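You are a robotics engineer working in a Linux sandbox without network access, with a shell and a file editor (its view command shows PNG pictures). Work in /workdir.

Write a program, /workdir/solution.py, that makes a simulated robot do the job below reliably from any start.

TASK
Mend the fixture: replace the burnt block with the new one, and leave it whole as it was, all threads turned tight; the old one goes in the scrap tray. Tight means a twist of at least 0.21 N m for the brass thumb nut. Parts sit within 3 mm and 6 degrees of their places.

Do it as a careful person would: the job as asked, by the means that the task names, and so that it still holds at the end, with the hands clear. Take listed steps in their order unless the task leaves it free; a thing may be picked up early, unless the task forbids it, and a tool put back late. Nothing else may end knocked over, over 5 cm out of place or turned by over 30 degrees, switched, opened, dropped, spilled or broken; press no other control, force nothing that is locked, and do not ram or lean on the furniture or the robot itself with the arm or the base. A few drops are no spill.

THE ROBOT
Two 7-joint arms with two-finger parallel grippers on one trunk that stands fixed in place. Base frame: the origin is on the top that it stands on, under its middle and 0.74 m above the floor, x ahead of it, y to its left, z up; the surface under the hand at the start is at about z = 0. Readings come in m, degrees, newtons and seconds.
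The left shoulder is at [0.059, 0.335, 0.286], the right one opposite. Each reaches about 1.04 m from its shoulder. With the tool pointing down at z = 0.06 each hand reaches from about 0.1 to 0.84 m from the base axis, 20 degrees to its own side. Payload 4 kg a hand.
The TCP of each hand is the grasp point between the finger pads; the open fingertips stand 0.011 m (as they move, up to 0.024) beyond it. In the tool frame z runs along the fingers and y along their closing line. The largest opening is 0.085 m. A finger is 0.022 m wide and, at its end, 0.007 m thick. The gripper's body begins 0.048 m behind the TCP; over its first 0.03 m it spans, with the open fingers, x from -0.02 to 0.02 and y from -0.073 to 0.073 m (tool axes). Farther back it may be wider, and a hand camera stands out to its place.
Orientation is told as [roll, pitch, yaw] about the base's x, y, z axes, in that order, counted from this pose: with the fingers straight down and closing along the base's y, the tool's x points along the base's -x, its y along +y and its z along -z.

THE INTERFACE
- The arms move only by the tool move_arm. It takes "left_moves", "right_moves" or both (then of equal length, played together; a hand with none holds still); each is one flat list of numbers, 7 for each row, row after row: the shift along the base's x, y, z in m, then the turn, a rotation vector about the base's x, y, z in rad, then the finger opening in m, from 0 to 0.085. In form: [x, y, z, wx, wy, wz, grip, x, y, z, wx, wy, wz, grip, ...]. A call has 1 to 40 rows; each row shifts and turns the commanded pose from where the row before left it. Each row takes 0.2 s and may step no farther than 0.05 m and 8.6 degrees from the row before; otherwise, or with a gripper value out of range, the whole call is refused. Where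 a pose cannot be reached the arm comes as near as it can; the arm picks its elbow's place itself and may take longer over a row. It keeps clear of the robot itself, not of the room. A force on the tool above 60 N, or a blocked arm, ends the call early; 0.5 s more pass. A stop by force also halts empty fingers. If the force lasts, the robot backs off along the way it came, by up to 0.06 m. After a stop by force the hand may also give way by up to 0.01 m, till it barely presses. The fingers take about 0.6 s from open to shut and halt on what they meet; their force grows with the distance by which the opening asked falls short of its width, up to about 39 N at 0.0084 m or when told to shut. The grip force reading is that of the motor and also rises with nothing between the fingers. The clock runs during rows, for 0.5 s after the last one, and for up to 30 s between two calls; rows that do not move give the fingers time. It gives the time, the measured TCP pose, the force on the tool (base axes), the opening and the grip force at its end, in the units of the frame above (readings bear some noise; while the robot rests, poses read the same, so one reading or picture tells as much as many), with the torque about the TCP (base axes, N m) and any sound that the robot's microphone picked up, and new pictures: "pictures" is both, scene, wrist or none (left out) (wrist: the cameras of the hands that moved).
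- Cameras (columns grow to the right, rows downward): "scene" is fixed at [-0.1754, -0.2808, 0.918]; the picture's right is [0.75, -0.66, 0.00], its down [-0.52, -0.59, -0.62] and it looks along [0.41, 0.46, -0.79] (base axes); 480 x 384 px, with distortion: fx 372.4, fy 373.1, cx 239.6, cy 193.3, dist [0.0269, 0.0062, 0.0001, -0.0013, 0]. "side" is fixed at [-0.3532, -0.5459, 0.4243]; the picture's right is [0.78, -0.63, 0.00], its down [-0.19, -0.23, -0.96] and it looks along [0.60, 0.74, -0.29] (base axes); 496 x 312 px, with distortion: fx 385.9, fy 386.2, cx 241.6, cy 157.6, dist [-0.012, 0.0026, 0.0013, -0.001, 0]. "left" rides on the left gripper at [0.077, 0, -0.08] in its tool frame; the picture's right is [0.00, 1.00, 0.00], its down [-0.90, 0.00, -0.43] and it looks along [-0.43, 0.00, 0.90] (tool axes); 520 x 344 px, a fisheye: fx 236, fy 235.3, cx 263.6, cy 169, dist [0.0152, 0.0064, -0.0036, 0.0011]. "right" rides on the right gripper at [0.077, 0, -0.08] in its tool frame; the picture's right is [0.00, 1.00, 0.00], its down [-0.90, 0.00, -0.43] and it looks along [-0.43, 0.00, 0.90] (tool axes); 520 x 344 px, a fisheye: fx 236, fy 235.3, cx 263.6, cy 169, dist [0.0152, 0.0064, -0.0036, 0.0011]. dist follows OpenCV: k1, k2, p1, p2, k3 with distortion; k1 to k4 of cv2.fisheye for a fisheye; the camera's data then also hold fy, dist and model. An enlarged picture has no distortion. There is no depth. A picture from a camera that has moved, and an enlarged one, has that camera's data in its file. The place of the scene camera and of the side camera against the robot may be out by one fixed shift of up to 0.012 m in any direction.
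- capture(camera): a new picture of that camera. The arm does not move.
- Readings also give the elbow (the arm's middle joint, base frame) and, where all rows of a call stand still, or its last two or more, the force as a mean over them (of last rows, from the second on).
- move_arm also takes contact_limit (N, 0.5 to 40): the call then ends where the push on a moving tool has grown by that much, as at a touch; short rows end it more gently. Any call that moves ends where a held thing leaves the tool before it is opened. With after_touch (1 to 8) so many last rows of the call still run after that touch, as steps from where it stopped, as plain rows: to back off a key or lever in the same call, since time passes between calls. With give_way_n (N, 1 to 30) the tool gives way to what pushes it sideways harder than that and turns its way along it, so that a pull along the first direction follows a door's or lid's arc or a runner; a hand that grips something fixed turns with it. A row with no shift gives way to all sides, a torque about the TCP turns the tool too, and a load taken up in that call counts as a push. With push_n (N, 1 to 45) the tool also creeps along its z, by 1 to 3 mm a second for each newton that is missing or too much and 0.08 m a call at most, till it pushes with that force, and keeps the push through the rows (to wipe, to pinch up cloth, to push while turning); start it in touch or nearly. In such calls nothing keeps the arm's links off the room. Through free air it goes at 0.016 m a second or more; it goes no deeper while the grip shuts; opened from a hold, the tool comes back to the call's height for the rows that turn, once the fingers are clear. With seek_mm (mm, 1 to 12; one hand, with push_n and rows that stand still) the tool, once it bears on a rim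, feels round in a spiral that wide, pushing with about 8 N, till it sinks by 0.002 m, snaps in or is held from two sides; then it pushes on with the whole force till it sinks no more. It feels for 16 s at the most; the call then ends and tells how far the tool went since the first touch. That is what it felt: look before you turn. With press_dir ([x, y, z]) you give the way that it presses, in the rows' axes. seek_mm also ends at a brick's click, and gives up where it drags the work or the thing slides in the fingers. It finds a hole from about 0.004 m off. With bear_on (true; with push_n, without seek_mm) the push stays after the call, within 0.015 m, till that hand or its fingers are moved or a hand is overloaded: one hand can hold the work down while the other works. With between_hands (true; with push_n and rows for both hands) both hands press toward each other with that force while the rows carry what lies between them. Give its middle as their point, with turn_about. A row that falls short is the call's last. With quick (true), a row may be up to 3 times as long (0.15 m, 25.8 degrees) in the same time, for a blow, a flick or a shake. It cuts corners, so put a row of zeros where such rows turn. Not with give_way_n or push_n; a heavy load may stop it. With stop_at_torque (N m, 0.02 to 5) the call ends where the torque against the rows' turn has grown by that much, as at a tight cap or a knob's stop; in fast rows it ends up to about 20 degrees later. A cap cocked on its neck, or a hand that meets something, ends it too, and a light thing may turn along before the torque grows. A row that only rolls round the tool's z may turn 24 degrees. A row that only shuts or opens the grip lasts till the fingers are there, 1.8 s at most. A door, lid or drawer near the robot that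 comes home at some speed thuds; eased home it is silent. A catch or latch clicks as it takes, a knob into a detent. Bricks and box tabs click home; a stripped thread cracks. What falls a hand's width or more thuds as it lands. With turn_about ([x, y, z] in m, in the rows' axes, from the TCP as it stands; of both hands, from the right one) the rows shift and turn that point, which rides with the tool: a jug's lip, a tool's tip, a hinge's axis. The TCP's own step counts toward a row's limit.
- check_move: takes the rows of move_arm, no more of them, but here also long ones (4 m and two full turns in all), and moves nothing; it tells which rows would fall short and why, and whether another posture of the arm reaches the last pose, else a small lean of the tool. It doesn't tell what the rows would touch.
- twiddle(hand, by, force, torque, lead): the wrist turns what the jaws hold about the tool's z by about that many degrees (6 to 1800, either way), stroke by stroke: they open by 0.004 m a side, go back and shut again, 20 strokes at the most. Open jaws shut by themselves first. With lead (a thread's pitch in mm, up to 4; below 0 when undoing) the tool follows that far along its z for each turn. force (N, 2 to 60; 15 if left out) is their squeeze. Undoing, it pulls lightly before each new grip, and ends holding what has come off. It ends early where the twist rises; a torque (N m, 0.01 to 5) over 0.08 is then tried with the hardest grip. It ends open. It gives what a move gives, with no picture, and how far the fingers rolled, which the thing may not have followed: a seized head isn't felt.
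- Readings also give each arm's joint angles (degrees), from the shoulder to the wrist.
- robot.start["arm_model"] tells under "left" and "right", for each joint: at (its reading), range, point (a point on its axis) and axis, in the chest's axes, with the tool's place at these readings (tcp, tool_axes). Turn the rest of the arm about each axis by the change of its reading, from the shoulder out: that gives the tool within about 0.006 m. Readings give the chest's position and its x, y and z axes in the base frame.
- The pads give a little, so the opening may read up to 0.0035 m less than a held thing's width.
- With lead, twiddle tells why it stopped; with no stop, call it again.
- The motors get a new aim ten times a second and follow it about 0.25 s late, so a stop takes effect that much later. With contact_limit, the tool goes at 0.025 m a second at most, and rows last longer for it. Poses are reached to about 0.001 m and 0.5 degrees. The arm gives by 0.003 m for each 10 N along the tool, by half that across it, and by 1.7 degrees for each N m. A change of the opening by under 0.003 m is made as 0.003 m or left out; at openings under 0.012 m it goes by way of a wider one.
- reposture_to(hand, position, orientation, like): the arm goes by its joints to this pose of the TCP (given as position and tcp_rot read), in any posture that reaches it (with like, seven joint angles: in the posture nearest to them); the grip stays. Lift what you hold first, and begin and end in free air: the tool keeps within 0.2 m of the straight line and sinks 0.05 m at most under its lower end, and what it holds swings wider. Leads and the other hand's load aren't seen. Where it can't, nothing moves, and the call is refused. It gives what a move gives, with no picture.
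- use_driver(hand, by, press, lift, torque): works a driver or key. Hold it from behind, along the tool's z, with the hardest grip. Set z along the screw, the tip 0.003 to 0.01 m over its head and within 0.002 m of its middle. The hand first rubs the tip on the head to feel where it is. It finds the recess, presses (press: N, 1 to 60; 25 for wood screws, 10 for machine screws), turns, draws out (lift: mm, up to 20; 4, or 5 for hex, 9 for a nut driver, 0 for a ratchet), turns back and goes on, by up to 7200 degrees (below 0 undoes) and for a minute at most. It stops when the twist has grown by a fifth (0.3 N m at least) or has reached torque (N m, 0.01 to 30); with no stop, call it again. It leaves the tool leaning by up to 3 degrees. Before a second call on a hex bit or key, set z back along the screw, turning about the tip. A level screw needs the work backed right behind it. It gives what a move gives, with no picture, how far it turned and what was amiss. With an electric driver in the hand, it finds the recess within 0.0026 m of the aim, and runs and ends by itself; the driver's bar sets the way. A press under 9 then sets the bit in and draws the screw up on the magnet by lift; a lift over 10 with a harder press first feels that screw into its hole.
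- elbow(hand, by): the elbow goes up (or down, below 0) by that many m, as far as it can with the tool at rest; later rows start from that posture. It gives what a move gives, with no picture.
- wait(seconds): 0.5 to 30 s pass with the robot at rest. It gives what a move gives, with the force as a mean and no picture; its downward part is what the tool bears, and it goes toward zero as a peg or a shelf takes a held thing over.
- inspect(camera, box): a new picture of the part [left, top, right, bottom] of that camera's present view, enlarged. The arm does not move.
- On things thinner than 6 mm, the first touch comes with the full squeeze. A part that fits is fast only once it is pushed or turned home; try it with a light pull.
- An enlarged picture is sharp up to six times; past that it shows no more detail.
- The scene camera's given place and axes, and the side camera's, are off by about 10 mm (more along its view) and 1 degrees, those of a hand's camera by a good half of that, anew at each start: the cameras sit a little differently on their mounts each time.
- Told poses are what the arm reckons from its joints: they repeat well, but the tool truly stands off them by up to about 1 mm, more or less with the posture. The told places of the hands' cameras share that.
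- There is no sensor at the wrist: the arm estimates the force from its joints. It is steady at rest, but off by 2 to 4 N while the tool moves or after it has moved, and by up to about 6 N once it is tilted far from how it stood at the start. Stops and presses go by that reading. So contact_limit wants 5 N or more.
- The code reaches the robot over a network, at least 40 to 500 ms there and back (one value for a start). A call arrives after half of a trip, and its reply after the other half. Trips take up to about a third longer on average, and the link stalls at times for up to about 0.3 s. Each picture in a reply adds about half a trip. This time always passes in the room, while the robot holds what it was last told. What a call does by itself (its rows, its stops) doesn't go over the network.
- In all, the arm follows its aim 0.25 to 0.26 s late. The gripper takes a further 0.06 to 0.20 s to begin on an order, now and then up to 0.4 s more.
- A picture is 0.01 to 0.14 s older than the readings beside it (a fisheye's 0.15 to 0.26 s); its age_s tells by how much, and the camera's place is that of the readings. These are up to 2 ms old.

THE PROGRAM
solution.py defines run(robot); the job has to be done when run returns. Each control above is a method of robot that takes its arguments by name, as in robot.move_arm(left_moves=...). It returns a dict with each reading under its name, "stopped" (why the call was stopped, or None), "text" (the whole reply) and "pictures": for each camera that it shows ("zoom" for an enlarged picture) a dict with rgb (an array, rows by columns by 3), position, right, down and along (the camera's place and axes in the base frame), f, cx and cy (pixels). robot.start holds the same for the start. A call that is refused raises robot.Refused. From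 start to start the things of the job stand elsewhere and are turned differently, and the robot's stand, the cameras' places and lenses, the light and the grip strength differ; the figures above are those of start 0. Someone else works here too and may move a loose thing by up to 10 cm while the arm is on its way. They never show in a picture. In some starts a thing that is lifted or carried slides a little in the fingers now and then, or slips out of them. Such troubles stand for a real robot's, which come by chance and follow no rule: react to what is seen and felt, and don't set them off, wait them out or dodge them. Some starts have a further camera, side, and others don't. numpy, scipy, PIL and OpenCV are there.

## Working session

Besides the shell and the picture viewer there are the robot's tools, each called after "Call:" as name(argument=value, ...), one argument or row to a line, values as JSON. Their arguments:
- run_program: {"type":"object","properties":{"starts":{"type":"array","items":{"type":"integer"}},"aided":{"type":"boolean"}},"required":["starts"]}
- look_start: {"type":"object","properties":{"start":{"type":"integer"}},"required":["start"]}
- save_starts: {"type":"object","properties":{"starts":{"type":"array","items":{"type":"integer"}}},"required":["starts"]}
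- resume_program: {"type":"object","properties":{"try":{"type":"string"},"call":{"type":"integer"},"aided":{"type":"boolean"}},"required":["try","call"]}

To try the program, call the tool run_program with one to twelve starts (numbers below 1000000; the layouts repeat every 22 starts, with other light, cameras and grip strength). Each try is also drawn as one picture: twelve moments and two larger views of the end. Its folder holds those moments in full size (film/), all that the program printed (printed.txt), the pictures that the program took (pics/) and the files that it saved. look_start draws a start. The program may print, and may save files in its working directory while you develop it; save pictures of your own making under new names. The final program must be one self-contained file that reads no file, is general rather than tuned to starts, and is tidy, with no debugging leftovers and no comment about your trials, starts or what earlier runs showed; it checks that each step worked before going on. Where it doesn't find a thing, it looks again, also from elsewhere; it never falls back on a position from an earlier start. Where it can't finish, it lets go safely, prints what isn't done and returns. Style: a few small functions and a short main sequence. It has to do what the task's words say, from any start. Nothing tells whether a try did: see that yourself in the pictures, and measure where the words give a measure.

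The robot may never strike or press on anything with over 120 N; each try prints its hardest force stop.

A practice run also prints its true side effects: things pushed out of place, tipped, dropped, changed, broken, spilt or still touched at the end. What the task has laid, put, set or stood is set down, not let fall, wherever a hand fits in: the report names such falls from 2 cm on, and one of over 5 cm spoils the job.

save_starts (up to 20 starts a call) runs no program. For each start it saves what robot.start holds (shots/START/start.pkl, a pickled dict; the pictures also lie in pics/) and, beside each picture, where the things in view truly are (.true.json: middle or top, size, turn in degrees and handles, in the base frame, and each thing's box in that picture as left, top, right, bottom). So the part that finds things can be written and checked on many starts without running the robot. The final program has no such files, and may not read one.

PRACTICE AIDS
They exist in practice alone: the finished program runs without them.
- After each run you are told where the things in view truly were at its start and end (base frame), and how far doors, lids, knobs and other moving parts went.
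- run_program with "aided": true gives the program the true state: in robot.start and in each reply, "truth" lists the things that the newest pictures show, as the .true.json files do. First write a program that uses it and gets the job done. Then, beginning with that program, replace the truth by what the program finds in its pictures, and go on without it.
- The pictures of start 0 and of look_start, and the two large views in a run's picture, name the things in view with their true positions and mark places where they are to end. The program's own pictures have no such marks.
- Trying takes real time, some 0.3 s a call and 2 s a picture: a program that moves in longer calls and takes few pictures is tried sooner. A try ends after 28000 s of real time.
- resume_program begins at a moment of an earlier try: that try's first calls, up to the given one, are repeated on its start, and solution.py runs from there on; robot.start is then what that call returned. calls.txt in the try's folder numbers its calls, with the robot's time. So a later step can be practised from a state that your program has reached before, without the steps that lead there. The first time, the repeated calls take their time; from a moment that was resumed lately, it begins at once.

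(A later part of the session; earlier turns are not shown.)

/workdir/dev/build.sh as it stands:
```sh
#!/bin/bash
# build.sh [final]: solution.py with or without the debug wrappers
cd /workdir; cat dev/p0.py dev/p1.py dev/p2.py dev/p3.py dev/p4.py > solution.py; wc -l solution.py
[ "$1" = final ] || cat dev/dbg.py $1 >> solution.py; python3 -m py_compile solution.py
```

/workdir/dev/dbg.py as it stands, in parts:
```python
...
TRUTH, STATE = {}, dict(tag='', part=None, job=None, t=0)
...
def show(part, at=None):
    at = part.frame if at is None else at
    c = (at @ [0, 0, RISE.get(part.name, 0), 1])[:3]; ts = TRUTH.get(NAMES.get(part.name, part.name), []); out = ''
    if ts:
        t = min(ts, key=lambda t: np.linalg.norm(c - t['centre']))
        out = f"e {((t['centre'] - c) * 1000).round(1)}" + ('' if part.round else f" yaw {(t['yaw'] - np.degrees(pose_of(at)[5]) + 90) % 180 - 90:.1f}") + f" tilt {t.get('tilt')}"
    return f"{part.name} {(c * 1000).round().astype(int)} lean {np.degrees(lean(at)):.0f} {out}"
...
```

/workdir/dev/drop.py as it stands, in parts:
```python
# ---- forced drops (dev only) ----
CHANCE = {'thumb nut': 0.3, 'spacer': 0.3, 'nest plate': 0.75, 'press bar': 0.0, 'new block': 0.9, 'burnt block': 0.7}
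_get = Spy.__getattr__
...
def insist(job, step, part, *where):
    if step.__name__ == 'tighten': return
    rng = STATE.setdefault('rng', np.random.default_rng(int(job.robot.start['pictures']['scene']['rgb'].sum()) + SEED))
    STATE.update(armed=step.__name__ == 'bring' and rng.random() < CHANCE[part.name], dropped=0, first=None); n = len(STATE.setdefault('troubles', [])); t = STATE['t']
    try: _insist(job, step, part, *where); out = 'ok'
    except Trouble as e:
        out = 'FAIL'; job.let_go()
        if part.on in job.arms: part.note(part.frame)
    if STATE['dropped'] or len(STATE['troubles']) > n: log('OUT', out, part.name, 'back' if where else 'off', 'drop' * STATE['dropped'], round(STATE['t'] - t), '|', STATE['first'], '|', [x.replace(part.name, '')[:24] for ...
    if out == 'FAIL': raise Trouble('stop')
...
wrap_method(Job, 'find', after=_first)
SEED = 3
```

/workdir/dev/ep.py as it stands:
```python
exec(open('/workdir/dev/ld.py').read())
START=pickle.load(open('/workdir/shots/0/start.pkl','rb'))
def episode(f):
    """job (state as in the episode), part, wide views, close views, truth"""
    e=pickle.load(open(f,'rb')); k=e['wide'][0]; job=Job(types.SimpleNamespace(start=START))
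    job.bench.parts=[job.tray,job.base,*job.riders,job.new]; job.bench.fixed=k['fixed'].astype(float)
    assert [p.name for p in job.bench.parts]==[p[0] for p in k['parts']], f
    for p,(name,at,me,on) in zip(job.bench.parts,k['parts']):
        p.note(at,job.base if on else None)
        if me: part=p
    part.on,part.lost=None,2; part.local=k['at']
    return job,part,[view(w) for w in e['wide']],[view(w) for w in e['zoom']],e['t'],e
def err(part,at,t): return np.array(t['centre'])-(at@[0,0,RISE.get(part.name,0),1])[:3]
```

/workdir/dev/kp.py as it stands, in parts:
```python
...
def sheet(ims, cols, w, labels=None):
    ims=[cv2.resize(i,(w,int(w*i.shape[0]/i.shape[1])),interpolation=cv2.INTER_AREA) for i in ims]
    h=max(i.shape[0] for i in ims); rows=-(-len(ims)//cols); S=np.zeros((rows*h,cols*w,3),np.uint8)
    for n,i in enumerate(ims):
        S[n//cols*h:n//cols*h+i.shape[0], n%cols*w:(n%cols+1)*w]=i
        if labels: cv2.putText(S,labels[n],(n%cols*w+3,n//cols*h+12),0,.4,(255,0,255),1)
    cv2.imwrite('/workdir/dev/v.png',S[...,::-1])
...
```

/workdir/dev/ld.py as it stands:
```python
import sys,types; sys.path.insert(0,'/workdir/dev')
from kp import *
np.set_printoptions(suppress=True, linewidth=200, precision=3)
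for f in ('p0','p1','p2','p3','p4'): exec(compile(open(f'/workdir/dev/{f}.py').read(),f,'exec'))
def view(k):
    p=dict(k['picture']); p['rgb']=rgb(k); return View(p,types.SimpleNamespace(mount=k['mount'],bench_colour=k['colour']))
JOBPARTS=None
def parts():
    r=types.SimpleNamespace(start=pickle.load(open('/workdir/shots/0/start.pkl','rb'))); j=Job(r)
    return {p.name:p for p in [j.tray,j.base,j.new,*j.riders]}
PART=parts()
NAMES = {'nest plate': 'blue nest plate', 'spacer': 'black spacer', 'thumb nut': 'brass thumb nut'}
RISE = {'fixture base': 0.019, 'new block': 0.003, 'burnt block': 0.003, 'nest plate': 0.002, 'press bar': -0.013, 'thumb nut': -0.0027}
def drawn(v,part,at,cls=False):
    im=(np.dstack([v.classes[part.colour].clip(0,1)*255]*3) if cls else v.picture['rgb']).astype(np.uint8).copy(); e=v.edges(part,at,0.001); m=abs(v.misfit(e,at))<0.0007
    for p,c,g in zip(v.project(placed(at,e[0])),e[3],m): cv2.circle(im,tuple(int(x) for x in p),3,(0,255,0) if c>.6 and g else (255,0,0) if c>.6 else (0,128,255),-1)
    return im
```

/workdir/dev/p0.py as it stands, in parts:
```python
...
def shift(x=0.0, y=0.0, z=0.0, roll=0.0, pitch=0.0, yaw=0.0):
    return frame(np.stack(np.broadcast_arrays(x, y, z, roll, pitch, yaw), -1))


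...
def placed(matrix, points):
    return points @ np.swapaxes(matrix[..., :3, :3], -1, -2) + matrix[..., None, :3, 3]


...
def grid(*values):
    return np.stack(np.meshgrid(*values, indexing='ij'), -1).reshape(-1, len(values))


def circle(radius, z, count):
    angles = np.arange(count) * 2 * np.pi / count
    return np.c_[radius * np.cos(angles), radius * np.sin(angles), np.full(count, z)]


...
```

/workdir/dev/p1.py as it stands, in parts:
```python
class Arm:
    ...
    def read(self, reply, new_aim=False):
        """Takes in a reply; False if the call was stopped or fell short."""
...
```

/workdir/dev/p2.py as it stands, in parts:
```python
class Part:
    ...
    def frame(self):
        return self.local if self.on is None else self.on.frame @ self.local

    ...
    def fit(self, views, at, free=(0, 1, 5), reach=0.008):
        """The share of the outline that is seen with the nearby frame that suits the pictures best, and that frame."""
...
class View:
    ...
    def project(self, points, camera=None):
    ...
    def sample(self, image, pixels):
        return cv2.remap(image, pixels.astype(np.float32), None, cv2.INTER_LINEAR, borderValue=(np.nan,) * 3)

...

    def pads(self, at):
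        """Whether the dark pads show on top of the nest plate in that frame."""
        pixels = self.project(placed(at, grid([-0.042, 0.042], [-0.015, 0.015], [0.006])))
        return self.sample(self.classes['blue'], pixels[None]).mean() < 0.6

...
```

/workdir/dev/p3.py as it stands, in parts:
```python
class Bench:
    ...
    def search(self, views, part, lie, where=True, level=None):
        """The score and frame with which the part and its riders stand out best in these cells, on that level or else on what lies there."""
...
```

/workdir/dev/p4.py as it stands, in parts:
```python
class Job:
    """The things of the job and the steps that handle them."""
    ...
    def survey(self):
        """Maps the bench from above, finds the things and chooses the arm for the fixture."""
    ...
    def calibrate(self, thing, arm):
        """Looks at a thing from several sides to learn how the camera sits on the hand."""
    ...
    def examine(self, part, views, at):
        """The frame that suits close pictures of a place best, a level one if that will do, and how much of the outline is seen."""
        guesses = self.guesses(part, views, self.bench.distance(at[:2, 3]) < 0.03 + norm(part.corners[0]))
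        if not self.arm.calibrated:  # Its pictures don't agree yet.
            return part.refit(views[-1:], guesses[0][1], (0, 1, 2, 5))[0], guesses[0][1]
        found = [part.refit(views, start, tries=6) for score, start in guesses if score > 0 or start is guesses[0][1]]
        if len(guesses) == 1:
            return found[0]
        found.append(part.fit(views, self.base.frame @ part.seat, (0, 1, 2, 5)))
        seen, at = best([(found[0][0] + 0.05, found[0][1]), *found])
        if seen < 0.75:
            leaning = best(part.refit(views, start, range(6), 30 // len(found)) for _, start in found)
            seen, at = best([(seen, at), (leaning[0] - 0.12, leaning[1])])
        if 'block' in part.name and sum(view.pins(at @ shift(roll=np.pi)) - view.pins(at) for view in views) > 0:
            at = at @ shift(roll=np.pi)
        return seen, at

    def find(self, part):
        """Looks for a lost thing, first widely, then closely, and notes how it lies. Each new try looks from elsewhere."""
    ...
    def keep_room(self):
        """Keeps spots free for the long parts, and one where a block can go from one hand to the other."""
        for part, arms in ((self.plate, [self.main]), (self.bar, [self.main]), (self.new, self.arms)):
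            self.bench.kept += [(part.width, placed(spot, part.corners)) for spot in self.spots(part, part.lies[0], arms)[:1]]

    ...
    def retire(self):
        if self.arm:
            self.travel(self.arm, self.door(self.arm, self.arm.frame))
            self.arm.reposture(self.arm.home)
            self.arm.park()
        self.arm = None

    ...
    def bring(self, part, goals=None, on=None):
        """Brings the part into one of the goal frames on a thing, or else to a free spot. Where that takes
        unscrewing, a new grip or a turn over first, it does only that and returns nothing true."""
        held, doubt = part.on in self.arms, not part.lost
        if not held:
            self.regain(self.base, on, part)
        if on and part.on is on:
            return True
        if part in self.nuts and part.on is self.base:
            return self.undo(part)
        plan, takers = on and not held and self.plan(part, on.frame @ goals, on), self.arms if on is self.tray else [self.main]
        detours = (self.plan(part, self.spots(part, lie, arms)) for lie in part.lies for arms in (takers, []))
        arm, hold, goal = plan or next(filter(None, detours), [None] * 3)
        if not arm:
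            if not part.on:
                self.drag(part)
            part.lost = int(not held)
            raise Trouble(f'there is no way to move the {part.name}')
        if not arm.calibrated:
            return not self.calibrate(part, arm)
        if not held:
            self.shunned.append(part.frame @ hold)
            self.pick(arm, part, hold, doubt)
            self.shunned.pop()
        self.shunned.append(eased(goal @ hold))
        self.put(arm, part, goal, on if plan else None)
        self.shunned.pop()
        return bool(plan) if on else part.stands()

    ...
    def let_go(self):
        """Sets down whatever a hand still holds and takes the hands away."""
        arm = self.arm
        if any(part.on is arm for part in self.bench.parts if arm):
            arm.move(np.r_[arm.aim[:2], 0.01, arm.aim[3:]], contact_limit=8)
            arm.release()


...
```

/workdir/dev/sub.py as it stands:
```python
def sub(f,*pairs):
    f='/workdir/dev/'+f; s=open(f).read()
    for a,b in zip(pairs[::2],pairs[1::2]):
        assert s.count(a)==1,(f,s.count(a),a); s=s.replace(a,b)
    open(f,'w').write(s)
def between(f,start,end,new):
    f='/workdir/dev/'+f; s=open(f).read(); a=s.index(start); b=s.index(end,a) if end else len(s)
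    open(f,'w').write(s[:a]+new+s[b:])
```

View /workdir/dev/v.png

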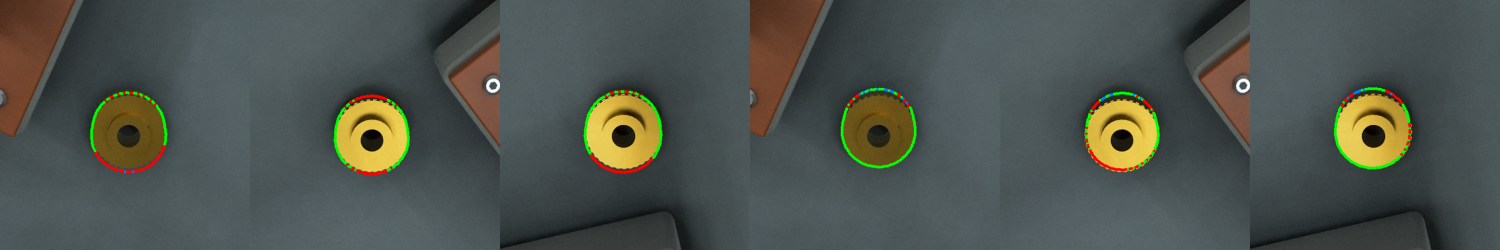

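```bash
cd /workdir; cat > /tmp/a.py <<'E'
exec(open('/workdir/dev/ep.py').read())
R={0:[],1:[]}
def ring(v,at,part):
    p=circle(0.0072,0,32)+(at@[0,0,-0.0027,1])[:3]+[0,0,0.0055]
    r=v.sample(np.log(v.rgb[...,0]+6),v.project(p)[None]); return round(float(np.ptp(r)),2)
for f in sorted(glob.glob('/tmp/eps/02[6-9]*nut.pkl')+glob.glob('/tmp/eps/03*nut.pkl')):
    job,part,wide,close,t,e=episode(f)
    if len(close)<3 or 25<t.get('tilt',0)<155: continue
    c=np.array(t['centre']); s,at=max((part.fit(close,shift(*c[:2],c[2]-0.008)@part.lies[i]) for i in (0,3)),key=lambda x:x[0])
    if s<0.4: continue
    R[t.get('tilt',0)>90].append((sorted(ring(v,at,part) for v in close),f[9:-8],int(c[2]*1000),int(at[2,2]<0)))
for k in R: print(k,len(R[k])); print(sorted(R[k],key=lambda x:x[0][1]))
E
python3 /tmp/a.py | sed "s/[',]//g"
```

```text
0 27
[([0.01 0.04 0.11] 031_123_148 8 0) ([0.08 0.09 0.22] 026_30_018 8 0) ([0.01 0.09 0.13] 026_37_015 8 0) ([0.08 0.09 0.2] 028_63_098 133 0) ([0.02 0.1 0.11] 026_46_117 8 0) ([0.04 0.12 0.16] 031_115_102 8 0) ([0.01 0.13 0.19] 026_46_109 8 0) ([0.1 0.13 0.21] 031_116_022 140 0) ([0.13 0.15 0.21] 026_46_099 8 0) ([0.12 0.16 0.28] 028_50_080 133 0) ([0.1 0.16 0.2] 031_120_150 8 0) ([0.12 0.17 0.38] 026_30_179 8 0) ([0.13 0.17 0.59] 031_124_350 133 0) ([0.09 0.18 0.19] 029_73_010 133 0) ([0.16 0.18 0.41] 031_118_014 133 0) ([0.14 0.19 0.22] 026_46_089 8 0) ([0.13 0.2 0.8] 029_75_018 133 0) ([0.13 0.24 0.31] 026_46_053 140 0) ([0.24 0.24 0.39] 031_126_018 60 0) ([0.07 0.25 0.27] 026_35_055 140 0) ([0.14 0.25 0.35] 026_46_011 140 0) ([0.12 0.25 0.25] 029_71_029 133 0) ([0.07 0.27 0.42] 026_46_025 140 0) ([0.09 0.29 1.19] 026_46_067 140 0) ([0.09 0.3 0.55] 026_46_074 140 0) ([0.07 0.39 0.56] 026_46_018 140 0) ([0.33 0.6 1.4] 026_46_060 140 0)]
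1 11
[([0.08 0.21 0.29] 029_86_025 8 0) ([0.11 0.24 1.1] 031_124_205 8 0) ([0.27 0.28 0.89] 029_80_006 60 1) ([0.15 0.35 0.38] 026_41_072 8 0) ([0.24 0.35 0.45] 029_67_015 8 0) ([0.23 0.35 0.88] 031_124_229 133 1) ([0.31 0.4 1.15] 029_80_013 60 1) ([0.23 0.45 1.07] 029_74_015 8 0) ([0.4 0.56 1.01] 031_124_218 133 1) ([0.38 0.79 1.46] 031_124_284 133 1) ([0.22 0.89 1.06] 031_124_240 133 1)]
```

```bash
cd /workdir; grep "^FOUND thumb nut.*tilt 1[5-8][0-9]" runs/02[4-9]_*/log.txt runs/031_*/log.txt | sed 's/runs.//; s/.log.txt:FOUND thumb nut//; s/  */ /g' | awk '!s[$1]++ || s[$1]<3'; cat > /tmp/a.py <<'E'
exec(open('/workdir/dev/ep.py').read())
ims=[];L=[]
for f in '029_86_025 029_80_006 026_41_072 029_67_015 029_74_015 031_124_229 026_30_179 031_126_018 026_46_060 029_75_018'.split():
    job,part,wide,close,t,e=episode(f'/tmp/eps/{f}_nut.pkl'); c=np.array(t['centre'])
    for v in close:
        g=grid(np.arange(-0.02,0.02,0.00025),np.arange(-0.02,0.02,0.00025),[0.003])+c
        ims.append(np.nan_to_num(v.sample(v.rgb,v.project(g).reshape(160,160,2))).astype(np.uint8)); L.append(f"{f} {t.get('tilt')}")
sheet(ims,9,160,L)
E
python3 /tmp/a.py
```

```text
026_start41 [ 1 151 8] lean 0 e [-0.5 1.1 0. ] tilt 180
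026_start54 [ 181 -291 8] lean 0 e [ 0.5 -0.4 0. ] tilt 180
029_start67 [292 -60 8] lean 0 e [1. 0.5 0. ] tilt 180
029_start74 [101 -86 8] lean 0 e [ 0.1 -1.1 0. ] tilt 180
029_start80 [308 4 60] lean 180 e [ 0.6 -0.7 0. ] tilt 180
029_start80 [308 4 62] lean 177 e [ 0.8 -0.8 -2.3] tilt 180
029_start86 [ 222 -117 8] lean 0 e [ 0.3 -0. 0. ] tilt 180
031_start124 [267 212 8] lean 0 e [-0.9 0.4 0. ] tilt 180
031_start124 [235 132 128] lean 0 e [-0.8 0.2 5.2] tilt 180
```

View /workdir/dev/v.png

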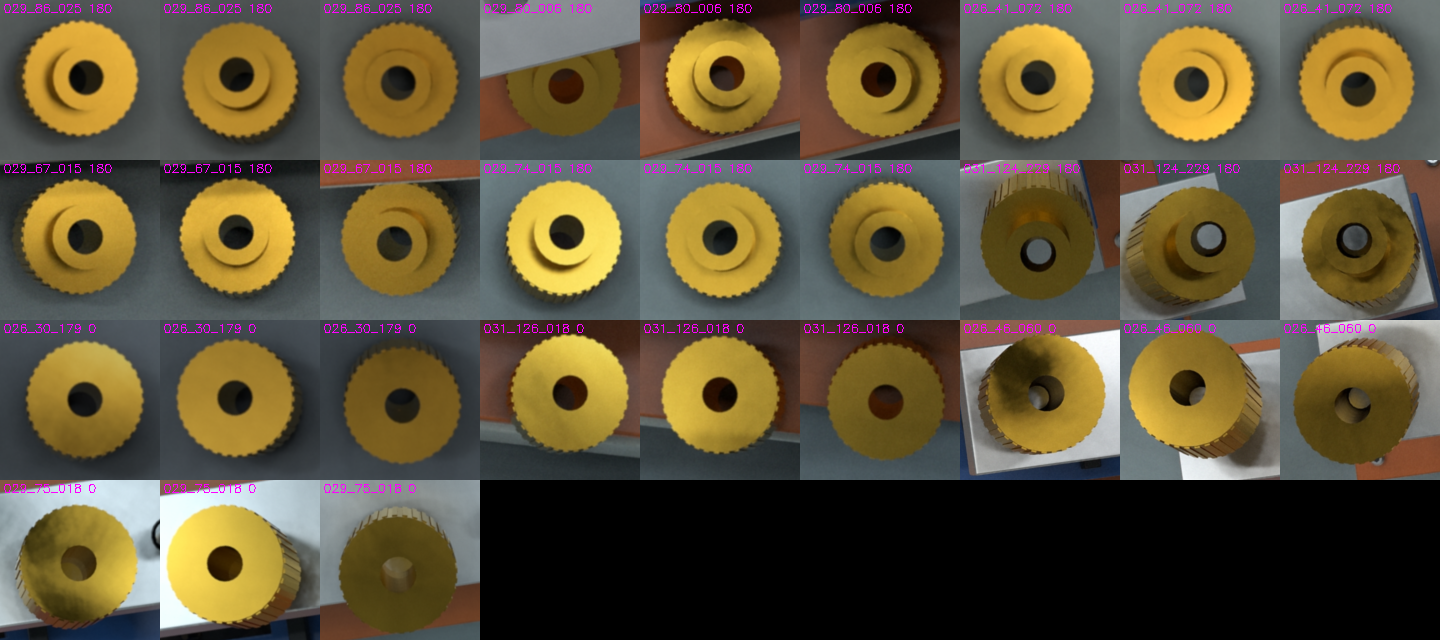

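```bash
cd /workdir; cat > /tmp/a.py <<'E'
exec(open('/workdir/dev/ep.py').read())
R={0:[],1:[]}
def boss(self,at):
    top = (at @ [0, 0, -0.0027, 1])[:3] + [0, 0, 0.008]
    pixels = np.array([self.project(top + circle(radius, 0, 32)) for radius in np.arange(0.006, 0.0121, 0.0005)])
    steps = abs(np.diff(self.sample(np.log(self.rgb[..., 0] + 6), pixels), axis=0))
    return steps[:6].max(0).mean(), steps[6:].max(0).mean(), np.median(steps[:6].max(0)), np.median(steps[6:].max(0))
for f in sorted(glob.glob('/tmp/eps/02[6-9]*nut.pkl')+glob.glob('/tmp/eps/03*nut.pkl')):
    job,part,wide,close,t,e=episode(f)
    if len(close)<3 or 25<t.get('tilt',0)<155: continue
    c=np.array(t['centre']); s,at=max((part.fit(close,shift(*c[:2],c[2]-0.008)@part.lies[i]) for i in (0,3)),key=lambda x:x[0])
    if s<0.4: continue
    R[t.get('tilt',0)>90].append((*(np.mean([boss(v,at) for v in close],0)*1000).round().astype(int),f[9:-8],int(c[2]*1000)))
for k in R: print(k,len(R[k])); print(sorted(R[k],key=lambda x:x[2]))
E
python3 /tmp/a.py | sed "s/[',]//g; s/np.int64(\([0-9]*\))/\1/g"
```

```text
0 27
[(9 10 8 8 026_30_018 8) (8 8 8 7 026_37_015 8) (9 8 8 7 031_123_148 8) (10 10 9 8 026_30_179 8) (9 10 9 10 031_115_102 8) (10 16 9 11 031_116_022 140) (11 12 10 11 026_35_055 140) (12 12 12 11 029_71_029 133) (13 13 12 12 029_73_010 133) (14 15 13 14 026_46_099 8) (13 13 13 12 026_46_109 8) (13 13 13 13 031_120_150 8) (15 14 14 13 026_46_089 8) (16 15 14 14 031_118_014 133) (15 15 15 14 026_46_117 8) (18 17 16 17 026_46_025 140) (18 18 18 17 028_63_098 133) (20 21 19 19 031_126_018 60) (21 23 20 20 026_46_053 140) (23 22 22 22 026_46_011 140) (23 25 23 23 028_50_080 133) (27 30 25 24 026_46_018 140) (27 25 25 21 026_46_074 140) (32 29 26 27 029_75_018 133) (32 33 30 32 031_124_350 133) (37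 36 33 36 026_46_067 140) (44 43 39 34 026_46_060 140)]
1 11
[(213 95 32 20 031_124_205 8) (141 40 47 19 026_41_072 8) (209 160 47 109 031_124_218 133) (185 142 49 123 031_124_240 133) (130 67 50 24 029_86_025 8) (160 122 50 47 031_124_284 133) (164 66 60 44 029_67_015 8) (156 64 62 29 029_74_015 8) (169 100 70 34 029_80_013 60) (132 128 79 115 031_124_229 133) (184 82 97 32 029_80_006 60)]
```

```bash
cd /workdir; python3 - <<'E'
import sys; sys.path.insert(0,'/workdir/dev')
from sub import *
import os; os.chdir('/workdir/dev')
sub('p2.py','''    def pads(self, at):''','''    def boss(self, at):
        """How sharply the rim of a boss shows on the upper face of a nut in that frame."""
        face = at @ shift(z=0.008 * np.sign(at[2, 2]) - 0.0027)
        pixels = np.array([self.project(placed(face, circle(radius, 0, 32))) for radius in np.linspace(0.006, 0.009, 7)])
        return abs(np.diff(self.sample(np.log(self.rgb[..., 0] + 6), pixels), axis=0)).max(0).mean()

    def pads(self, at):''')
sub('p4.py','''            at = at @ shift(roll=np.pi)
''','''            at = at @ shift(roll=np.pi)
        if part in self.nuts and abs(at[2, 2]) > 0.8 and (at[2, 2] < 0) != (np.mean([view.boss(at) for view in views]) > 0.08):
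            at = at @ shift(z=-0.0054, roll=np.pi)
''',
"            return not self.calibrate(part, arm)","            return not self.calibrate(self.base if part.round and norm(self.base.frame[:2, 3] - arm.shoulder[:2]) < 0.7 else part, arm)")
E
grep "^FOUND" runs/02[6-9]_*/log.txt runs/031_*/log.txt | python3 -c "
import sys,re,collections
n=collections.Counter(); seen=set()
for l in sys.stdin:
    m=re.search(r'runs/(\S+)/log.txt:FOUND (\D+) \[(.*?)\] lean (\d+) e \[(.*?)\].*tilt (\d+)',l)
    if not m: continue
    run,name,at,lean,e,tilt=m.groups(); lean,tilt=int(lean),int(tilt); e=[float(x) for x in e.split()]
    if name=='spacer': lean,tilt=min(lean,180-lean),min(tilt,180-tilt)
    n[name]+=1
    if (abs(lean-tilt)>15 or max(map(abs,e))>3.5) and (run,name,tilt//20) not in seen and not (name in('thumb nut','nest plate') and tilt>170): seen.add((run,name,tilt//20)); print(run[:3],run[9:],name,at,'lean',lean,'tilt',tilt,e)
print(n)" | sed 's/  */ /g'
```

```text
026 30 press bar 266 139 -3 lean 3 tilt 180 [-1.1, -0.5, 15.6]
026 30 press bar 257 169 -4 lean 2 tilt 176 [0.3, -1.2, 32.6]
026 31 thumb nut 185 -322 13 lean 90 tilt 90 [9.6, 379.6, 52.0]
026 41 thumb nut 228 251 8 lean 0 tilt 0 [-24.0, -157.2, 125.0]
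026 41 press bar 124 117 -3 lean 2 tilt 0 [43.7, -88.5, 115.3]
026 41 spacer 269 -109 10 lean 90 tilt 0 [-136.6, 72.1, 90.0]
026 41 nest plate 203 -99 23 lean 49 tilt 0 [-35.2, 126.6, 59.6]
026 41 burnt block 224 -62 22 lean 133 tilt 0 [-56.2, 90.2, 44.6]
026 46 thumb nut 256 693 19 lean 152 tilt 0 [-0.6, 1.5, -11.3]
026 46 spacer 70 272 10 lean 90 tilt 0 [82.0, 219.3, 90.0]
026 46 nest plate -78 816 -24 lean 75 tilt 0 [222.4, -249.6, 106.8]
026 54 thumb nut 179 -14 139 lean 177 tilt 0 [0.6, 0.2, -6.0]
029 66 press bar 380 122 11 lean 49 tilt 119 [-75.2, 87.6, 10.5]
029 67 thumb nut 208 91 15 lean 30 tilt 0 [-0.0, -61.3, 118.2]
029 67 press bar 347 -16 -2 lean 1 tilt 0 [-135.1, -28.7, 114.4]
029 71 spacer 178 -66 10 lean 90 tilt 0 [43.9, 35.4, 90.0]
029 73 press bar 327 168 -3 lean 1 tilt 180 [0.3, 0.5, 16.4]
029 73 burnt block 252 46 70 lean 14 tilt 0 [4.0, -0.2, -3.1]
029 74 press bar 379 -79 11 lean 49 tilt 90 [-141.4, 43.7, 91.5]
029 77 thumb nut 3 229 17 lean 90 tilt 0 [225.7, -286.3, 116.0]
029 79 burnt block 261 120 66 lean 169 tilt 14 [0.6, 0.6, 5.4]
029 85 thumb nut 136 -468 13 lean 90 tilt 0 [38.2, 472.9, 120.0]
029 86 nest plate 220 7 24 lean 117 tilt 63 [3.8, -0.8, 2.4]
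031 120 thumb nut 208 -312 13 lean 22 tilt 0 [0.0, -0.3, -5.2]
031 124 burnt block 171 10 24 lean 35 tilt 149 [-4.9, -0.2, -4.9]
031 124 burnt block 237 -314 13 lean 180 tilt 180 [-1.7, 0.9, 6.0]
031 126 burnt block 276 -102 13 lean 180 tilt 180 [1.0, -0.3, 6.0]
031 129 new block 80 -214 15 lean 0 tilt 0 [-0.1, 6.2, 0.0]
Counter({'thumb nut': 83, 'nest plate': 73, 'spacer': 55, 'press bar': 48, 'new block': 44, 'burnt block': 32, 'fixture base': 5})
```

```bash
cd /workdir/dev; python3 - <<'E'
import sys; sys.path.insert(0,'/workdir/dev')
from sub import *
sub('drop.py',"for x in STATE['troubles'][n + STATE['dropped']:]][:5])","for x in STATE['troubles'][n + STATE['dropped']:]][:5], 'END', show(part)[len(part.name):])")
s=open('drop.py').read().replace("CHANCE = {'thumb nut': 0.3, 'spacer': 0.3, 'nest plate': 0.75, 'press bar': 0.0, 'new block': 0.9, 'burnt block': 0.7}","CHANCE = {'thumb nut': 1, 'spacer': 1, 'press bar': 0.0, 'new block': 0, 'fixture base': 0}").replace("SEED = 3","SEED = 4")
s+='''
def _run(robot):
    job = Job(robot); back = lambda part: job.insist(job.bring, part, part.seat @ part.turns, job.base); off = lambda part: job.insist(job.bring, part)
    try:
        job.survey(); job.insist(job.calibrate, job.base, job.main); job.keep_room()
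        a, b = job.nuts
        off(a); back(a); off(a); off(b); off(job.bar); off(job.spacers[1]); back(job.spacers[1]); back(job.bar); back(b); back(a)
        job.retire()
    except (Trouble, robot.Refused) as trouble:
        job.let_go(); print('stop', trouble)
'''
open('drop2.py','w').write(s)
E
cd ..; dev/build.sh dev/drop2.py; cat > /tmp/a.py <<'E'
exec(open('/workdir/dev/ep.py').read())
for f in '029_86_025 029_80_006 026_41_072 029_67_015 029_74_015 031_124_205 026_30_179 031_126_018 026_46_060 029_75_018 031_120_150'.split():
    job,part,wide,close,t,e=episode(f'/tmp/eps/{f}_nut.pkl'); job.arm=types.SimpleNamespace(calibrated=True)
    s,at=job.examine(part,close,shift(*t['centre'])); print(f,round(float(s),2),np.degrees(lean(at)).round(),t.get('tilt'),(err(part,at,t)*1000).round(1))
E
python3 /tmp/a.py; python3 dev/mock.py 025_start28 025_start32 2>&1 | cut -c1-200
```

```text
1032 solution.py
029_86_025 0.84 180.0 180 [ 0.3 -0.   0. ]
029_80_006 0.65 180.0 180 [ 0.6 -0.7  0. ]
026_41_072 0.87 180.0 180 [-0.5  1.1  0. ]
029_67_015 0.81 180.0 180 [1.  0.5 0. ]
029_74_015 0.85 180.0 180 [ 0.1 -1.1  0. ]
031_124_205 0.8 180.0 180 [-0.9  0.4  0. ]
026_30_179 0.84 0.0 0 [ 0.1 -0.5  0. ]
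031_126_018 0.87 0.0 0 [ 1.2 -1.5  0. ]
026_46_060 0.89 0.0 0 [ 0.8  0.3 -1.1]
029_75_018 0.79 0.0 0 [-2.   1.2  0. ]
031_120_150 0.69 0.0 0 [-0.4 -1.   0. ]
28 lllrrrrrrrrrrrrrr [15, 15, 15, 30] ['10/-0', '8/-1', '8/6', [275, 275]] ['MAST'] rc 35 9 main ri t 1274.0 troubles 1 ['the arm was stopped on its way'] cpu 43
32 lllllllllllllll [30] ['18/-4', '11/2', '8/-2', [275, 275]] [] rc 26 5 main le t 1099.400000000001 troubles 0 [] cpu 36
```

Call:
run_program(
  starts=[130,131,132,134,137,138,139,141,142,144,147,150],
  aided=true,
)

```text
start 130: the program ran to its end; ended at 3104 s after 1604 calls; force stops 0; side effects: fx nut0 was dropped, not set down; fx nut2 was dropped, not set down; picture: runs/032_start130/film.png
truly, at the start (base frame, m): fixture base middle [0.161, 0.076, 0.071], turned -108.0 degrees; new block middle [0.082, -0.143, 0.015], turned -40.0 degrees; blue nest plate middle [0.161, 0.076, 0.083], turned -108.0 degrees; black spacer middle [0.184, 0.148, 0.1], turned -108.0 degrees; black spacer middle [0.137, 0.005, 0.1], turned -108.0 degrees; press bar middle [0.161, 0.076, 0.112], turned -108.0 degrees; brass thumb nut middle [0.184, 0.148, 0.133], turned -108.0 degrees; brass thumb nut middle [0.137, 0.005, 0.133], turned -108.0 degrees; burnt block middle [0.161, 0.076, 0.067], turned -108.0 degrees; scrap tray top [0.235, -0.26, 0.004], turned -90.0 degrees; third second small parts cabinet drawer middle [0.565, -0.101, 0.412], slid to 0.0 (shut 0.0, open 0.125); second second small parts cabinet drawer middle [0.565, -0.101, 0.485], slid to 0.0 (shut 0.0, open 0.125); third third small parts cabinet drawer middle [0.565, -0.198, 0.412], slid to 0.0 (shut 0.0, open 0.125); bottom second small parts cabinet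 drawer middle [0.565, -0.101, 0.339], slid to 0.0 (shut 0.0, open 0.125); second third small parts cabinet drawer middle [0.565, -0.198, 0.485], slid to 0.0 (shut 0.0, open 0.125); bottom third small parts cabinet drawer middle [0.565, -0.198, 0.339], slid to 0.0 (shut 0.0, open 0.125)
truly, at the end (base frame, m): fixture base middle [0.161, 0.076, 0.071], turned -108.0 degrees; new block middle [0.082, -0.143, 0.015], turned -40.0 degrees; blue nest plate middle [0.161, 0.076, 0.083], turned -108.0 degrees; black spacer middle [0.184, 0.147, 0.1], turned -54.0 degrees; black spacer middle [0.138, 0.005, 0.1], turned -108.0 degrees; press bar middle [0.16, 0.076, 0.112], turned -108.0 degrees; brass thumb nut middle [0.32, 0.125, 0.013], turned -8.0 degrees; brass thumb nut middle [0.305, 0.271, 0.008], turned -135.0 degrees; burnt block middle [0.161, 0.076, 0.067], turned -108.0 degrees; scrap tray top [0.235, -0.26, 0.004], turned -90.0 degrees; leaflet middle [0.432, -0.023, 0.133], turned -89.0 degrees; bottom left small parts cabinet drawer middle [0.565, -0.004, 0.339], slid to 0.0 (shut 0.0, open 0.125); third left small parts cabinet drawer middle [0.565, -0.004, 0.412], slid to 0.0 (shut 0.0, open 0.125); bottom second small parts cabinet drawer middle [0.565, -0.101, 0.339], slid to 0.0 (shut 0.0, open 0.125); second left small parts cabinet drawer middle [0.565, -0.004, 0.485], slid to 0.0 (shut 0.0, open 0.125); third second small parts cabinet drawer middle [0.565, -0.101, 0.412], slid to 0.0 (shut 0.0, open 0.125)
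truly, parts that move: third second small parts cabinet drawer slides from 0 (shut) to 125 (open) mm: 0 at the start, 0 to 0 on the way, 0 at the end; second second small parts cabinet drawer slides from 0 (shut) to 125 (open) mm: 0 at the start, 0 to 0 on the way, 0 at the end; third third small parts cabinet drawer slides from 0 (shut) to 125 (open) mm: 0 at the start, 0 to 0 on the way, 0 at the end; bottom second small parts cabinet drawer slides from 0 (shut) to 125 (open) mm: 0 at the start, 0 to 0 on the way, 0 at the end; second third small parts cabinet drawer slides from 0 (shut) to 125 (open) mm: 0 at the start, 0 to 0 on the way, 0 at the end; bottom third small parts cabinet drawer slides from 0 (shut) to 125 (open) mm: 0 at the start, 0 to 0 on the way, 0 at the end; second right small parts cabinet drawer slides from 0 (shut) to 125 (open) mm: 0 at the start, 0 to 0 on the way, 0 at the end; third right small parts cabinet drawer slides from 0 (shut) to 125 (open) mm: 0 at the start, 0 to 0 on the way, 0 at the end
stop stop
t 3104.3 troubles 36 ['the arm was stopped on its way', 'the spacer does not rest where i', 'the spacer is not to be seen', 'the thumb nut does not rest wher', 'the thumb nut is not to be seen']

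start 131: the program ran to its end; ended at 1668 s after 683 calls; force stops 0; side effects: none; picture: runs/032_start131/film.png
truly, at the start (base frame, m): fixture base middle [0.273, 0.134, 0.071], turned -87.0 degrees; new block middle [0.028, -0.159, 0.015], turned -26.0 degrees; blue nest plate middle [0.273, 0.134, 0.083], turned -87.0 degrees; black spacer middle [0.269, 0.209, 0.1], turned -87.0 degrees; black spacer middle [0.276, 0.06, 0.1], turned -87.0 degrees; press bar middle [0.273, 0.134, 0.112], turned -87.0 degrees; brass thumb nut middle [0.269, 0.209, 0.133], turned -87.0 degrees; brass thumb nut middle [0.276, 0.06, 0.133], turned -87.0 degrees; burnt block middle [0.273, 0.134, 0.067], turned -87.0 degrees; scrap tray top [0.235, -0.21, 0.004], turned -90.0 degrees; bottom second small parts cabinet drawer middle [0.565, -0.052, 0.339], slid to 0.0 (shut 0.0, open 0.125); third second small parts cabinet drawer middle [0.565, -0.052, 0.412], slid to 0.0 (shut 0.0, open 0.125); bottom third small parts cabinet drawer middle [0.565, -0.149, 0.339], slid to 0.0 (shut 0.0, open 0.125); bottom left small parts cabinet drawer middle [0.565, 0.045, 0.339], slid to 0.0 (shut 0.0, open 0.125); third third small parts cabinet drawer middle [0.565, -0.149, 0.412], slid to 0.0 (shut 0.0, open 0.125); third left small parts cabinet drawer middle [0.565, 0.045, 0.412], slid to 0.0 (shut 0.0, open 0.125)
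truly, at the end (base frame, m): fixture base middle [0.272, 0.134, 0.071], turned -87.0 degrees; new block middle [0.028, -0.159, 0.015], turned -26.0 degrees; blue nest plate middle [0.272, 0.134, 0.083], turned -87.0 degrees; black spacer middle [0.269, 0.209, 0.1], turned -87.0 degrees; black spacer middle [0.276, 0.059, 0.1], turned -87.0 degrees; press bar middle [0.272, 0.134, 0.112], turned -87.0 degrees; brass thumb nut middle [0.269, 0.209, 0.133], turned -87.0 degrees; brass thumb nut middle [0.321, 0.067, 0.06], turned 15.0 degrees; burnt block middle [0.272, 0.134, 0.067], turned -87.0 degrees; scrap tray top [0.235, -0.21, 0.004], turned -90.0 degrees; leaflet middle [0.479, 0.102, 0.133], turned -85.0 degrees; bottom left small parts cabinet drawer middle [0.565, 0.045, 0.339], slid to 0.0 (shut 0.0, open 0.125); bottom second small parts cabinet drawer middle [0.565, -0.052, 0.339], slid to 0.0 (shut 0.0, open 0.125); scrap tray middle [0.235, -0.21, 0.015], turned -90.0 degrees; third left small parts cabinet drawer middle [0.565, 0.045, 0.412], slid to 0.0 (shut 0.0, open 0.125); third second small parts cabinet drawer middle [0.565, -0.052, 0.412], slid to 0.0 (shut 0.0, open 0.125)
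truly, parts that move: bottom second small parts cabinet drawer slides from 0 (shut) to 125 (open) mm: 0 at the start, 0 to 0 on the way, 0 at the end; third second small parts cabinet drawer slides from 0 (shut) to 125 (open) mm: 0 at the start, 0 to 0 on the way, 0 at the end; bottom third small parts cabinet drawer slides from 0 (shut) to 125 (open) mm: 0 at the start, 0 to 0 on the way, 0 at the end; bottom left small parts cabinet drawer slides from 0 (shut) to 125 (open) mm: 0 at the start, 0 to 0 on the way, 0 at the end; third third small parts cabinet drawer slides from 0 (shut) to 125 (open) mm: 0 at the start, 0 to 0 on the way, 0 at the end; third left small parts cabinet drawer slides from 0 (shut) to 125 (open) mm: 0 at the start, 0 to 0 on the way, 0 at the end; second right small parts cabinet drawer slides from 0 (shut) to 125 (open) mm: 0 at the start, 0 to 0 on the way, 0 at the end; third right small parts cabinet drawer slides from 0 (shut) to 125 (open) mm: 0 at the start, 0 to 0 on the way, 0 at the end
stop stop
t 1668.3 troubles 23 ['the arm was stopped on its way', 'the thumb nut is not to be seen', 'there is no way to move the thum']

start 132: the program ran to its end; ended at 3368 s after 1835 calls; force stops 0; side effects: fx nut0 was dropped, not set down; fx nut2 was dropped, not set down; picture: runs/032_start132/film.png
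truly, at the start (base frame, m): fixture base middle [0.221, 0.25, 0.071], turned -114.0 degrees; new block middle [0.059, -0.102, 0.015], turned -37.0 degrees; blue nest plate middle [0.22, 0.25, 0.083], turned -114.0 degrees; black spacer middle [0.251, 0.319, 0.1], turned -114.0 degrees; black spacer middle [0.19, 0.181, 0.1], turned -114.0 degrees; press bar middle [0.22, 0.25, 0.112], turned -114.0 degrees; brass thumb nut middle [0.251, 0.319, 0.133], turned -114.0 degrees; brass thumb nut middle [0.19, 0.181, 0.133], turned -114.0 degrees; burnt block middle [0.22, 0.25, 0.067], turned -114.0 degrees; scrap tray top [0.235, -0.16, 0.004], turned -90.0 degrees; bottom left small parts cabinet drawer middle [0.565, 0.095, 0.339], slid to 0.0 (shut 0.0, open 0.125); bottom second small parts cabinet drawer middle [0.565, -0.002, 0.339], slid to 0.0 (shut 0.0, open 0.125); third left small parts cabinet drawer middle [0.565, 0.095, 0.412], slid to 0.0 (shut 0.0, open 0.125); third second small parts cabinet drawer middle [0.565, -0.002, 0.412], slid to 0.0 (shut 0.0, open 0.125); second left small parts cabinet drawer middle [0.565, 0.095, 0.485], slid to 0.0 (shut 0.0, open 0.125); second second small parts cabinet drawer middle [0.565, -0.002, 0.485], slid to 0.0 (shut 0.0, open 0.125)
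truly, at the end (base frame, m): fixture base middle [0.22, 0.25, 0.071], turned -114.0 degrees; new block middle [0.059, -0.102, 0.015], turned -37.0 degrees; blue nest plate middle [0.221, 0.25, 0.083], turned -113.0 degrees; black spacer middle [0.25, 0.319, 0.1], turned 54.0 degrees; black spacer middle [0.19, 0.182, 0.1], turned -114.0 degrees; press bar middle [0.22, 0.251, 0.112], turned -114.0 degrees; brass thumb nut middle [0.308, 0.234, 0.008], turned -83.0 degrees; brass thumb nut middle [0.287, 0.065, 0.008], turned 135.0 degrees; burnt block middle [0.221, 0.25, 0.067], turned -114.0 degrees; scrap tray top [0.235, -0.16, 0.004], turned -90.0 degrees; leaflet middle [0.457, 0.213, 0.133], turned -91.0 degrees; bottom left small parts cabinet drawer middle [0.565, 0.095, 0.339], slid to 0.0 (shut 0.0, open 0.125); top left small parts cabinet drawer middle [0.565, 0.095, 0.558], slid to 0.0 (shut 0.0, open 0.125); third left small parts cabinet drawer middle [0.565, 0.095, 0.412], slid to 0.0 (shut 0.0, open 0.125); second left small parts cabinet drawer middle [0.565, 0.095, 0.485], slid to 0.0 (shut 0.0, open 0.125); bottom second small parts cabinet drawer middle [0.565, -0.002, 0.339], slid to 0.0 (shut 0.0, open 0.125)
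truly, parts that move: bottom left small parts cabinet drawer slides from 0 (shut) to 125 (open) mm: 0 at the start, 0 to 0 on the way, 0 at the end; bottom second small parts cabinet drawer slides from 0 (shut) to 125 (open) mm: 0 at the start, 0 to 0 on the way, 0 at the end; third left small parts cabinet drawer slides from 0 (shut) to 125 (open) mm: 0 at the start, 0 to 0 on the way, 0 at the end; third second small parts cabinet drawer slides from 0 (shut) to 125 (open) mm: 0 at the start, 0 to 0 on the way, 0 at the end; second left small parts cabinet drawer slides from 0 (shut) to 125 (open) mm: 0 at the start, 0 to 0 on the way, 0 at the end; second second small parts cabinet drawer slides from 0 (shut) to 125 (open) mm: 0 at the start, 0 to 0 on the way, 0 at the end; second right small parts cabinet drawer slides from 0 (shut) to 125 (open) mm: 0 at the start, 0 to 0 on the way, 0 at the end; third right small parts cabinet drawer slides from 0 (shut) to 125 (open) mm: 0 at the start, 0 to 0 on the way, 0 at the end
DROP thumb nut put [ 0.2584 -0.0101  0.0795]
stop stop
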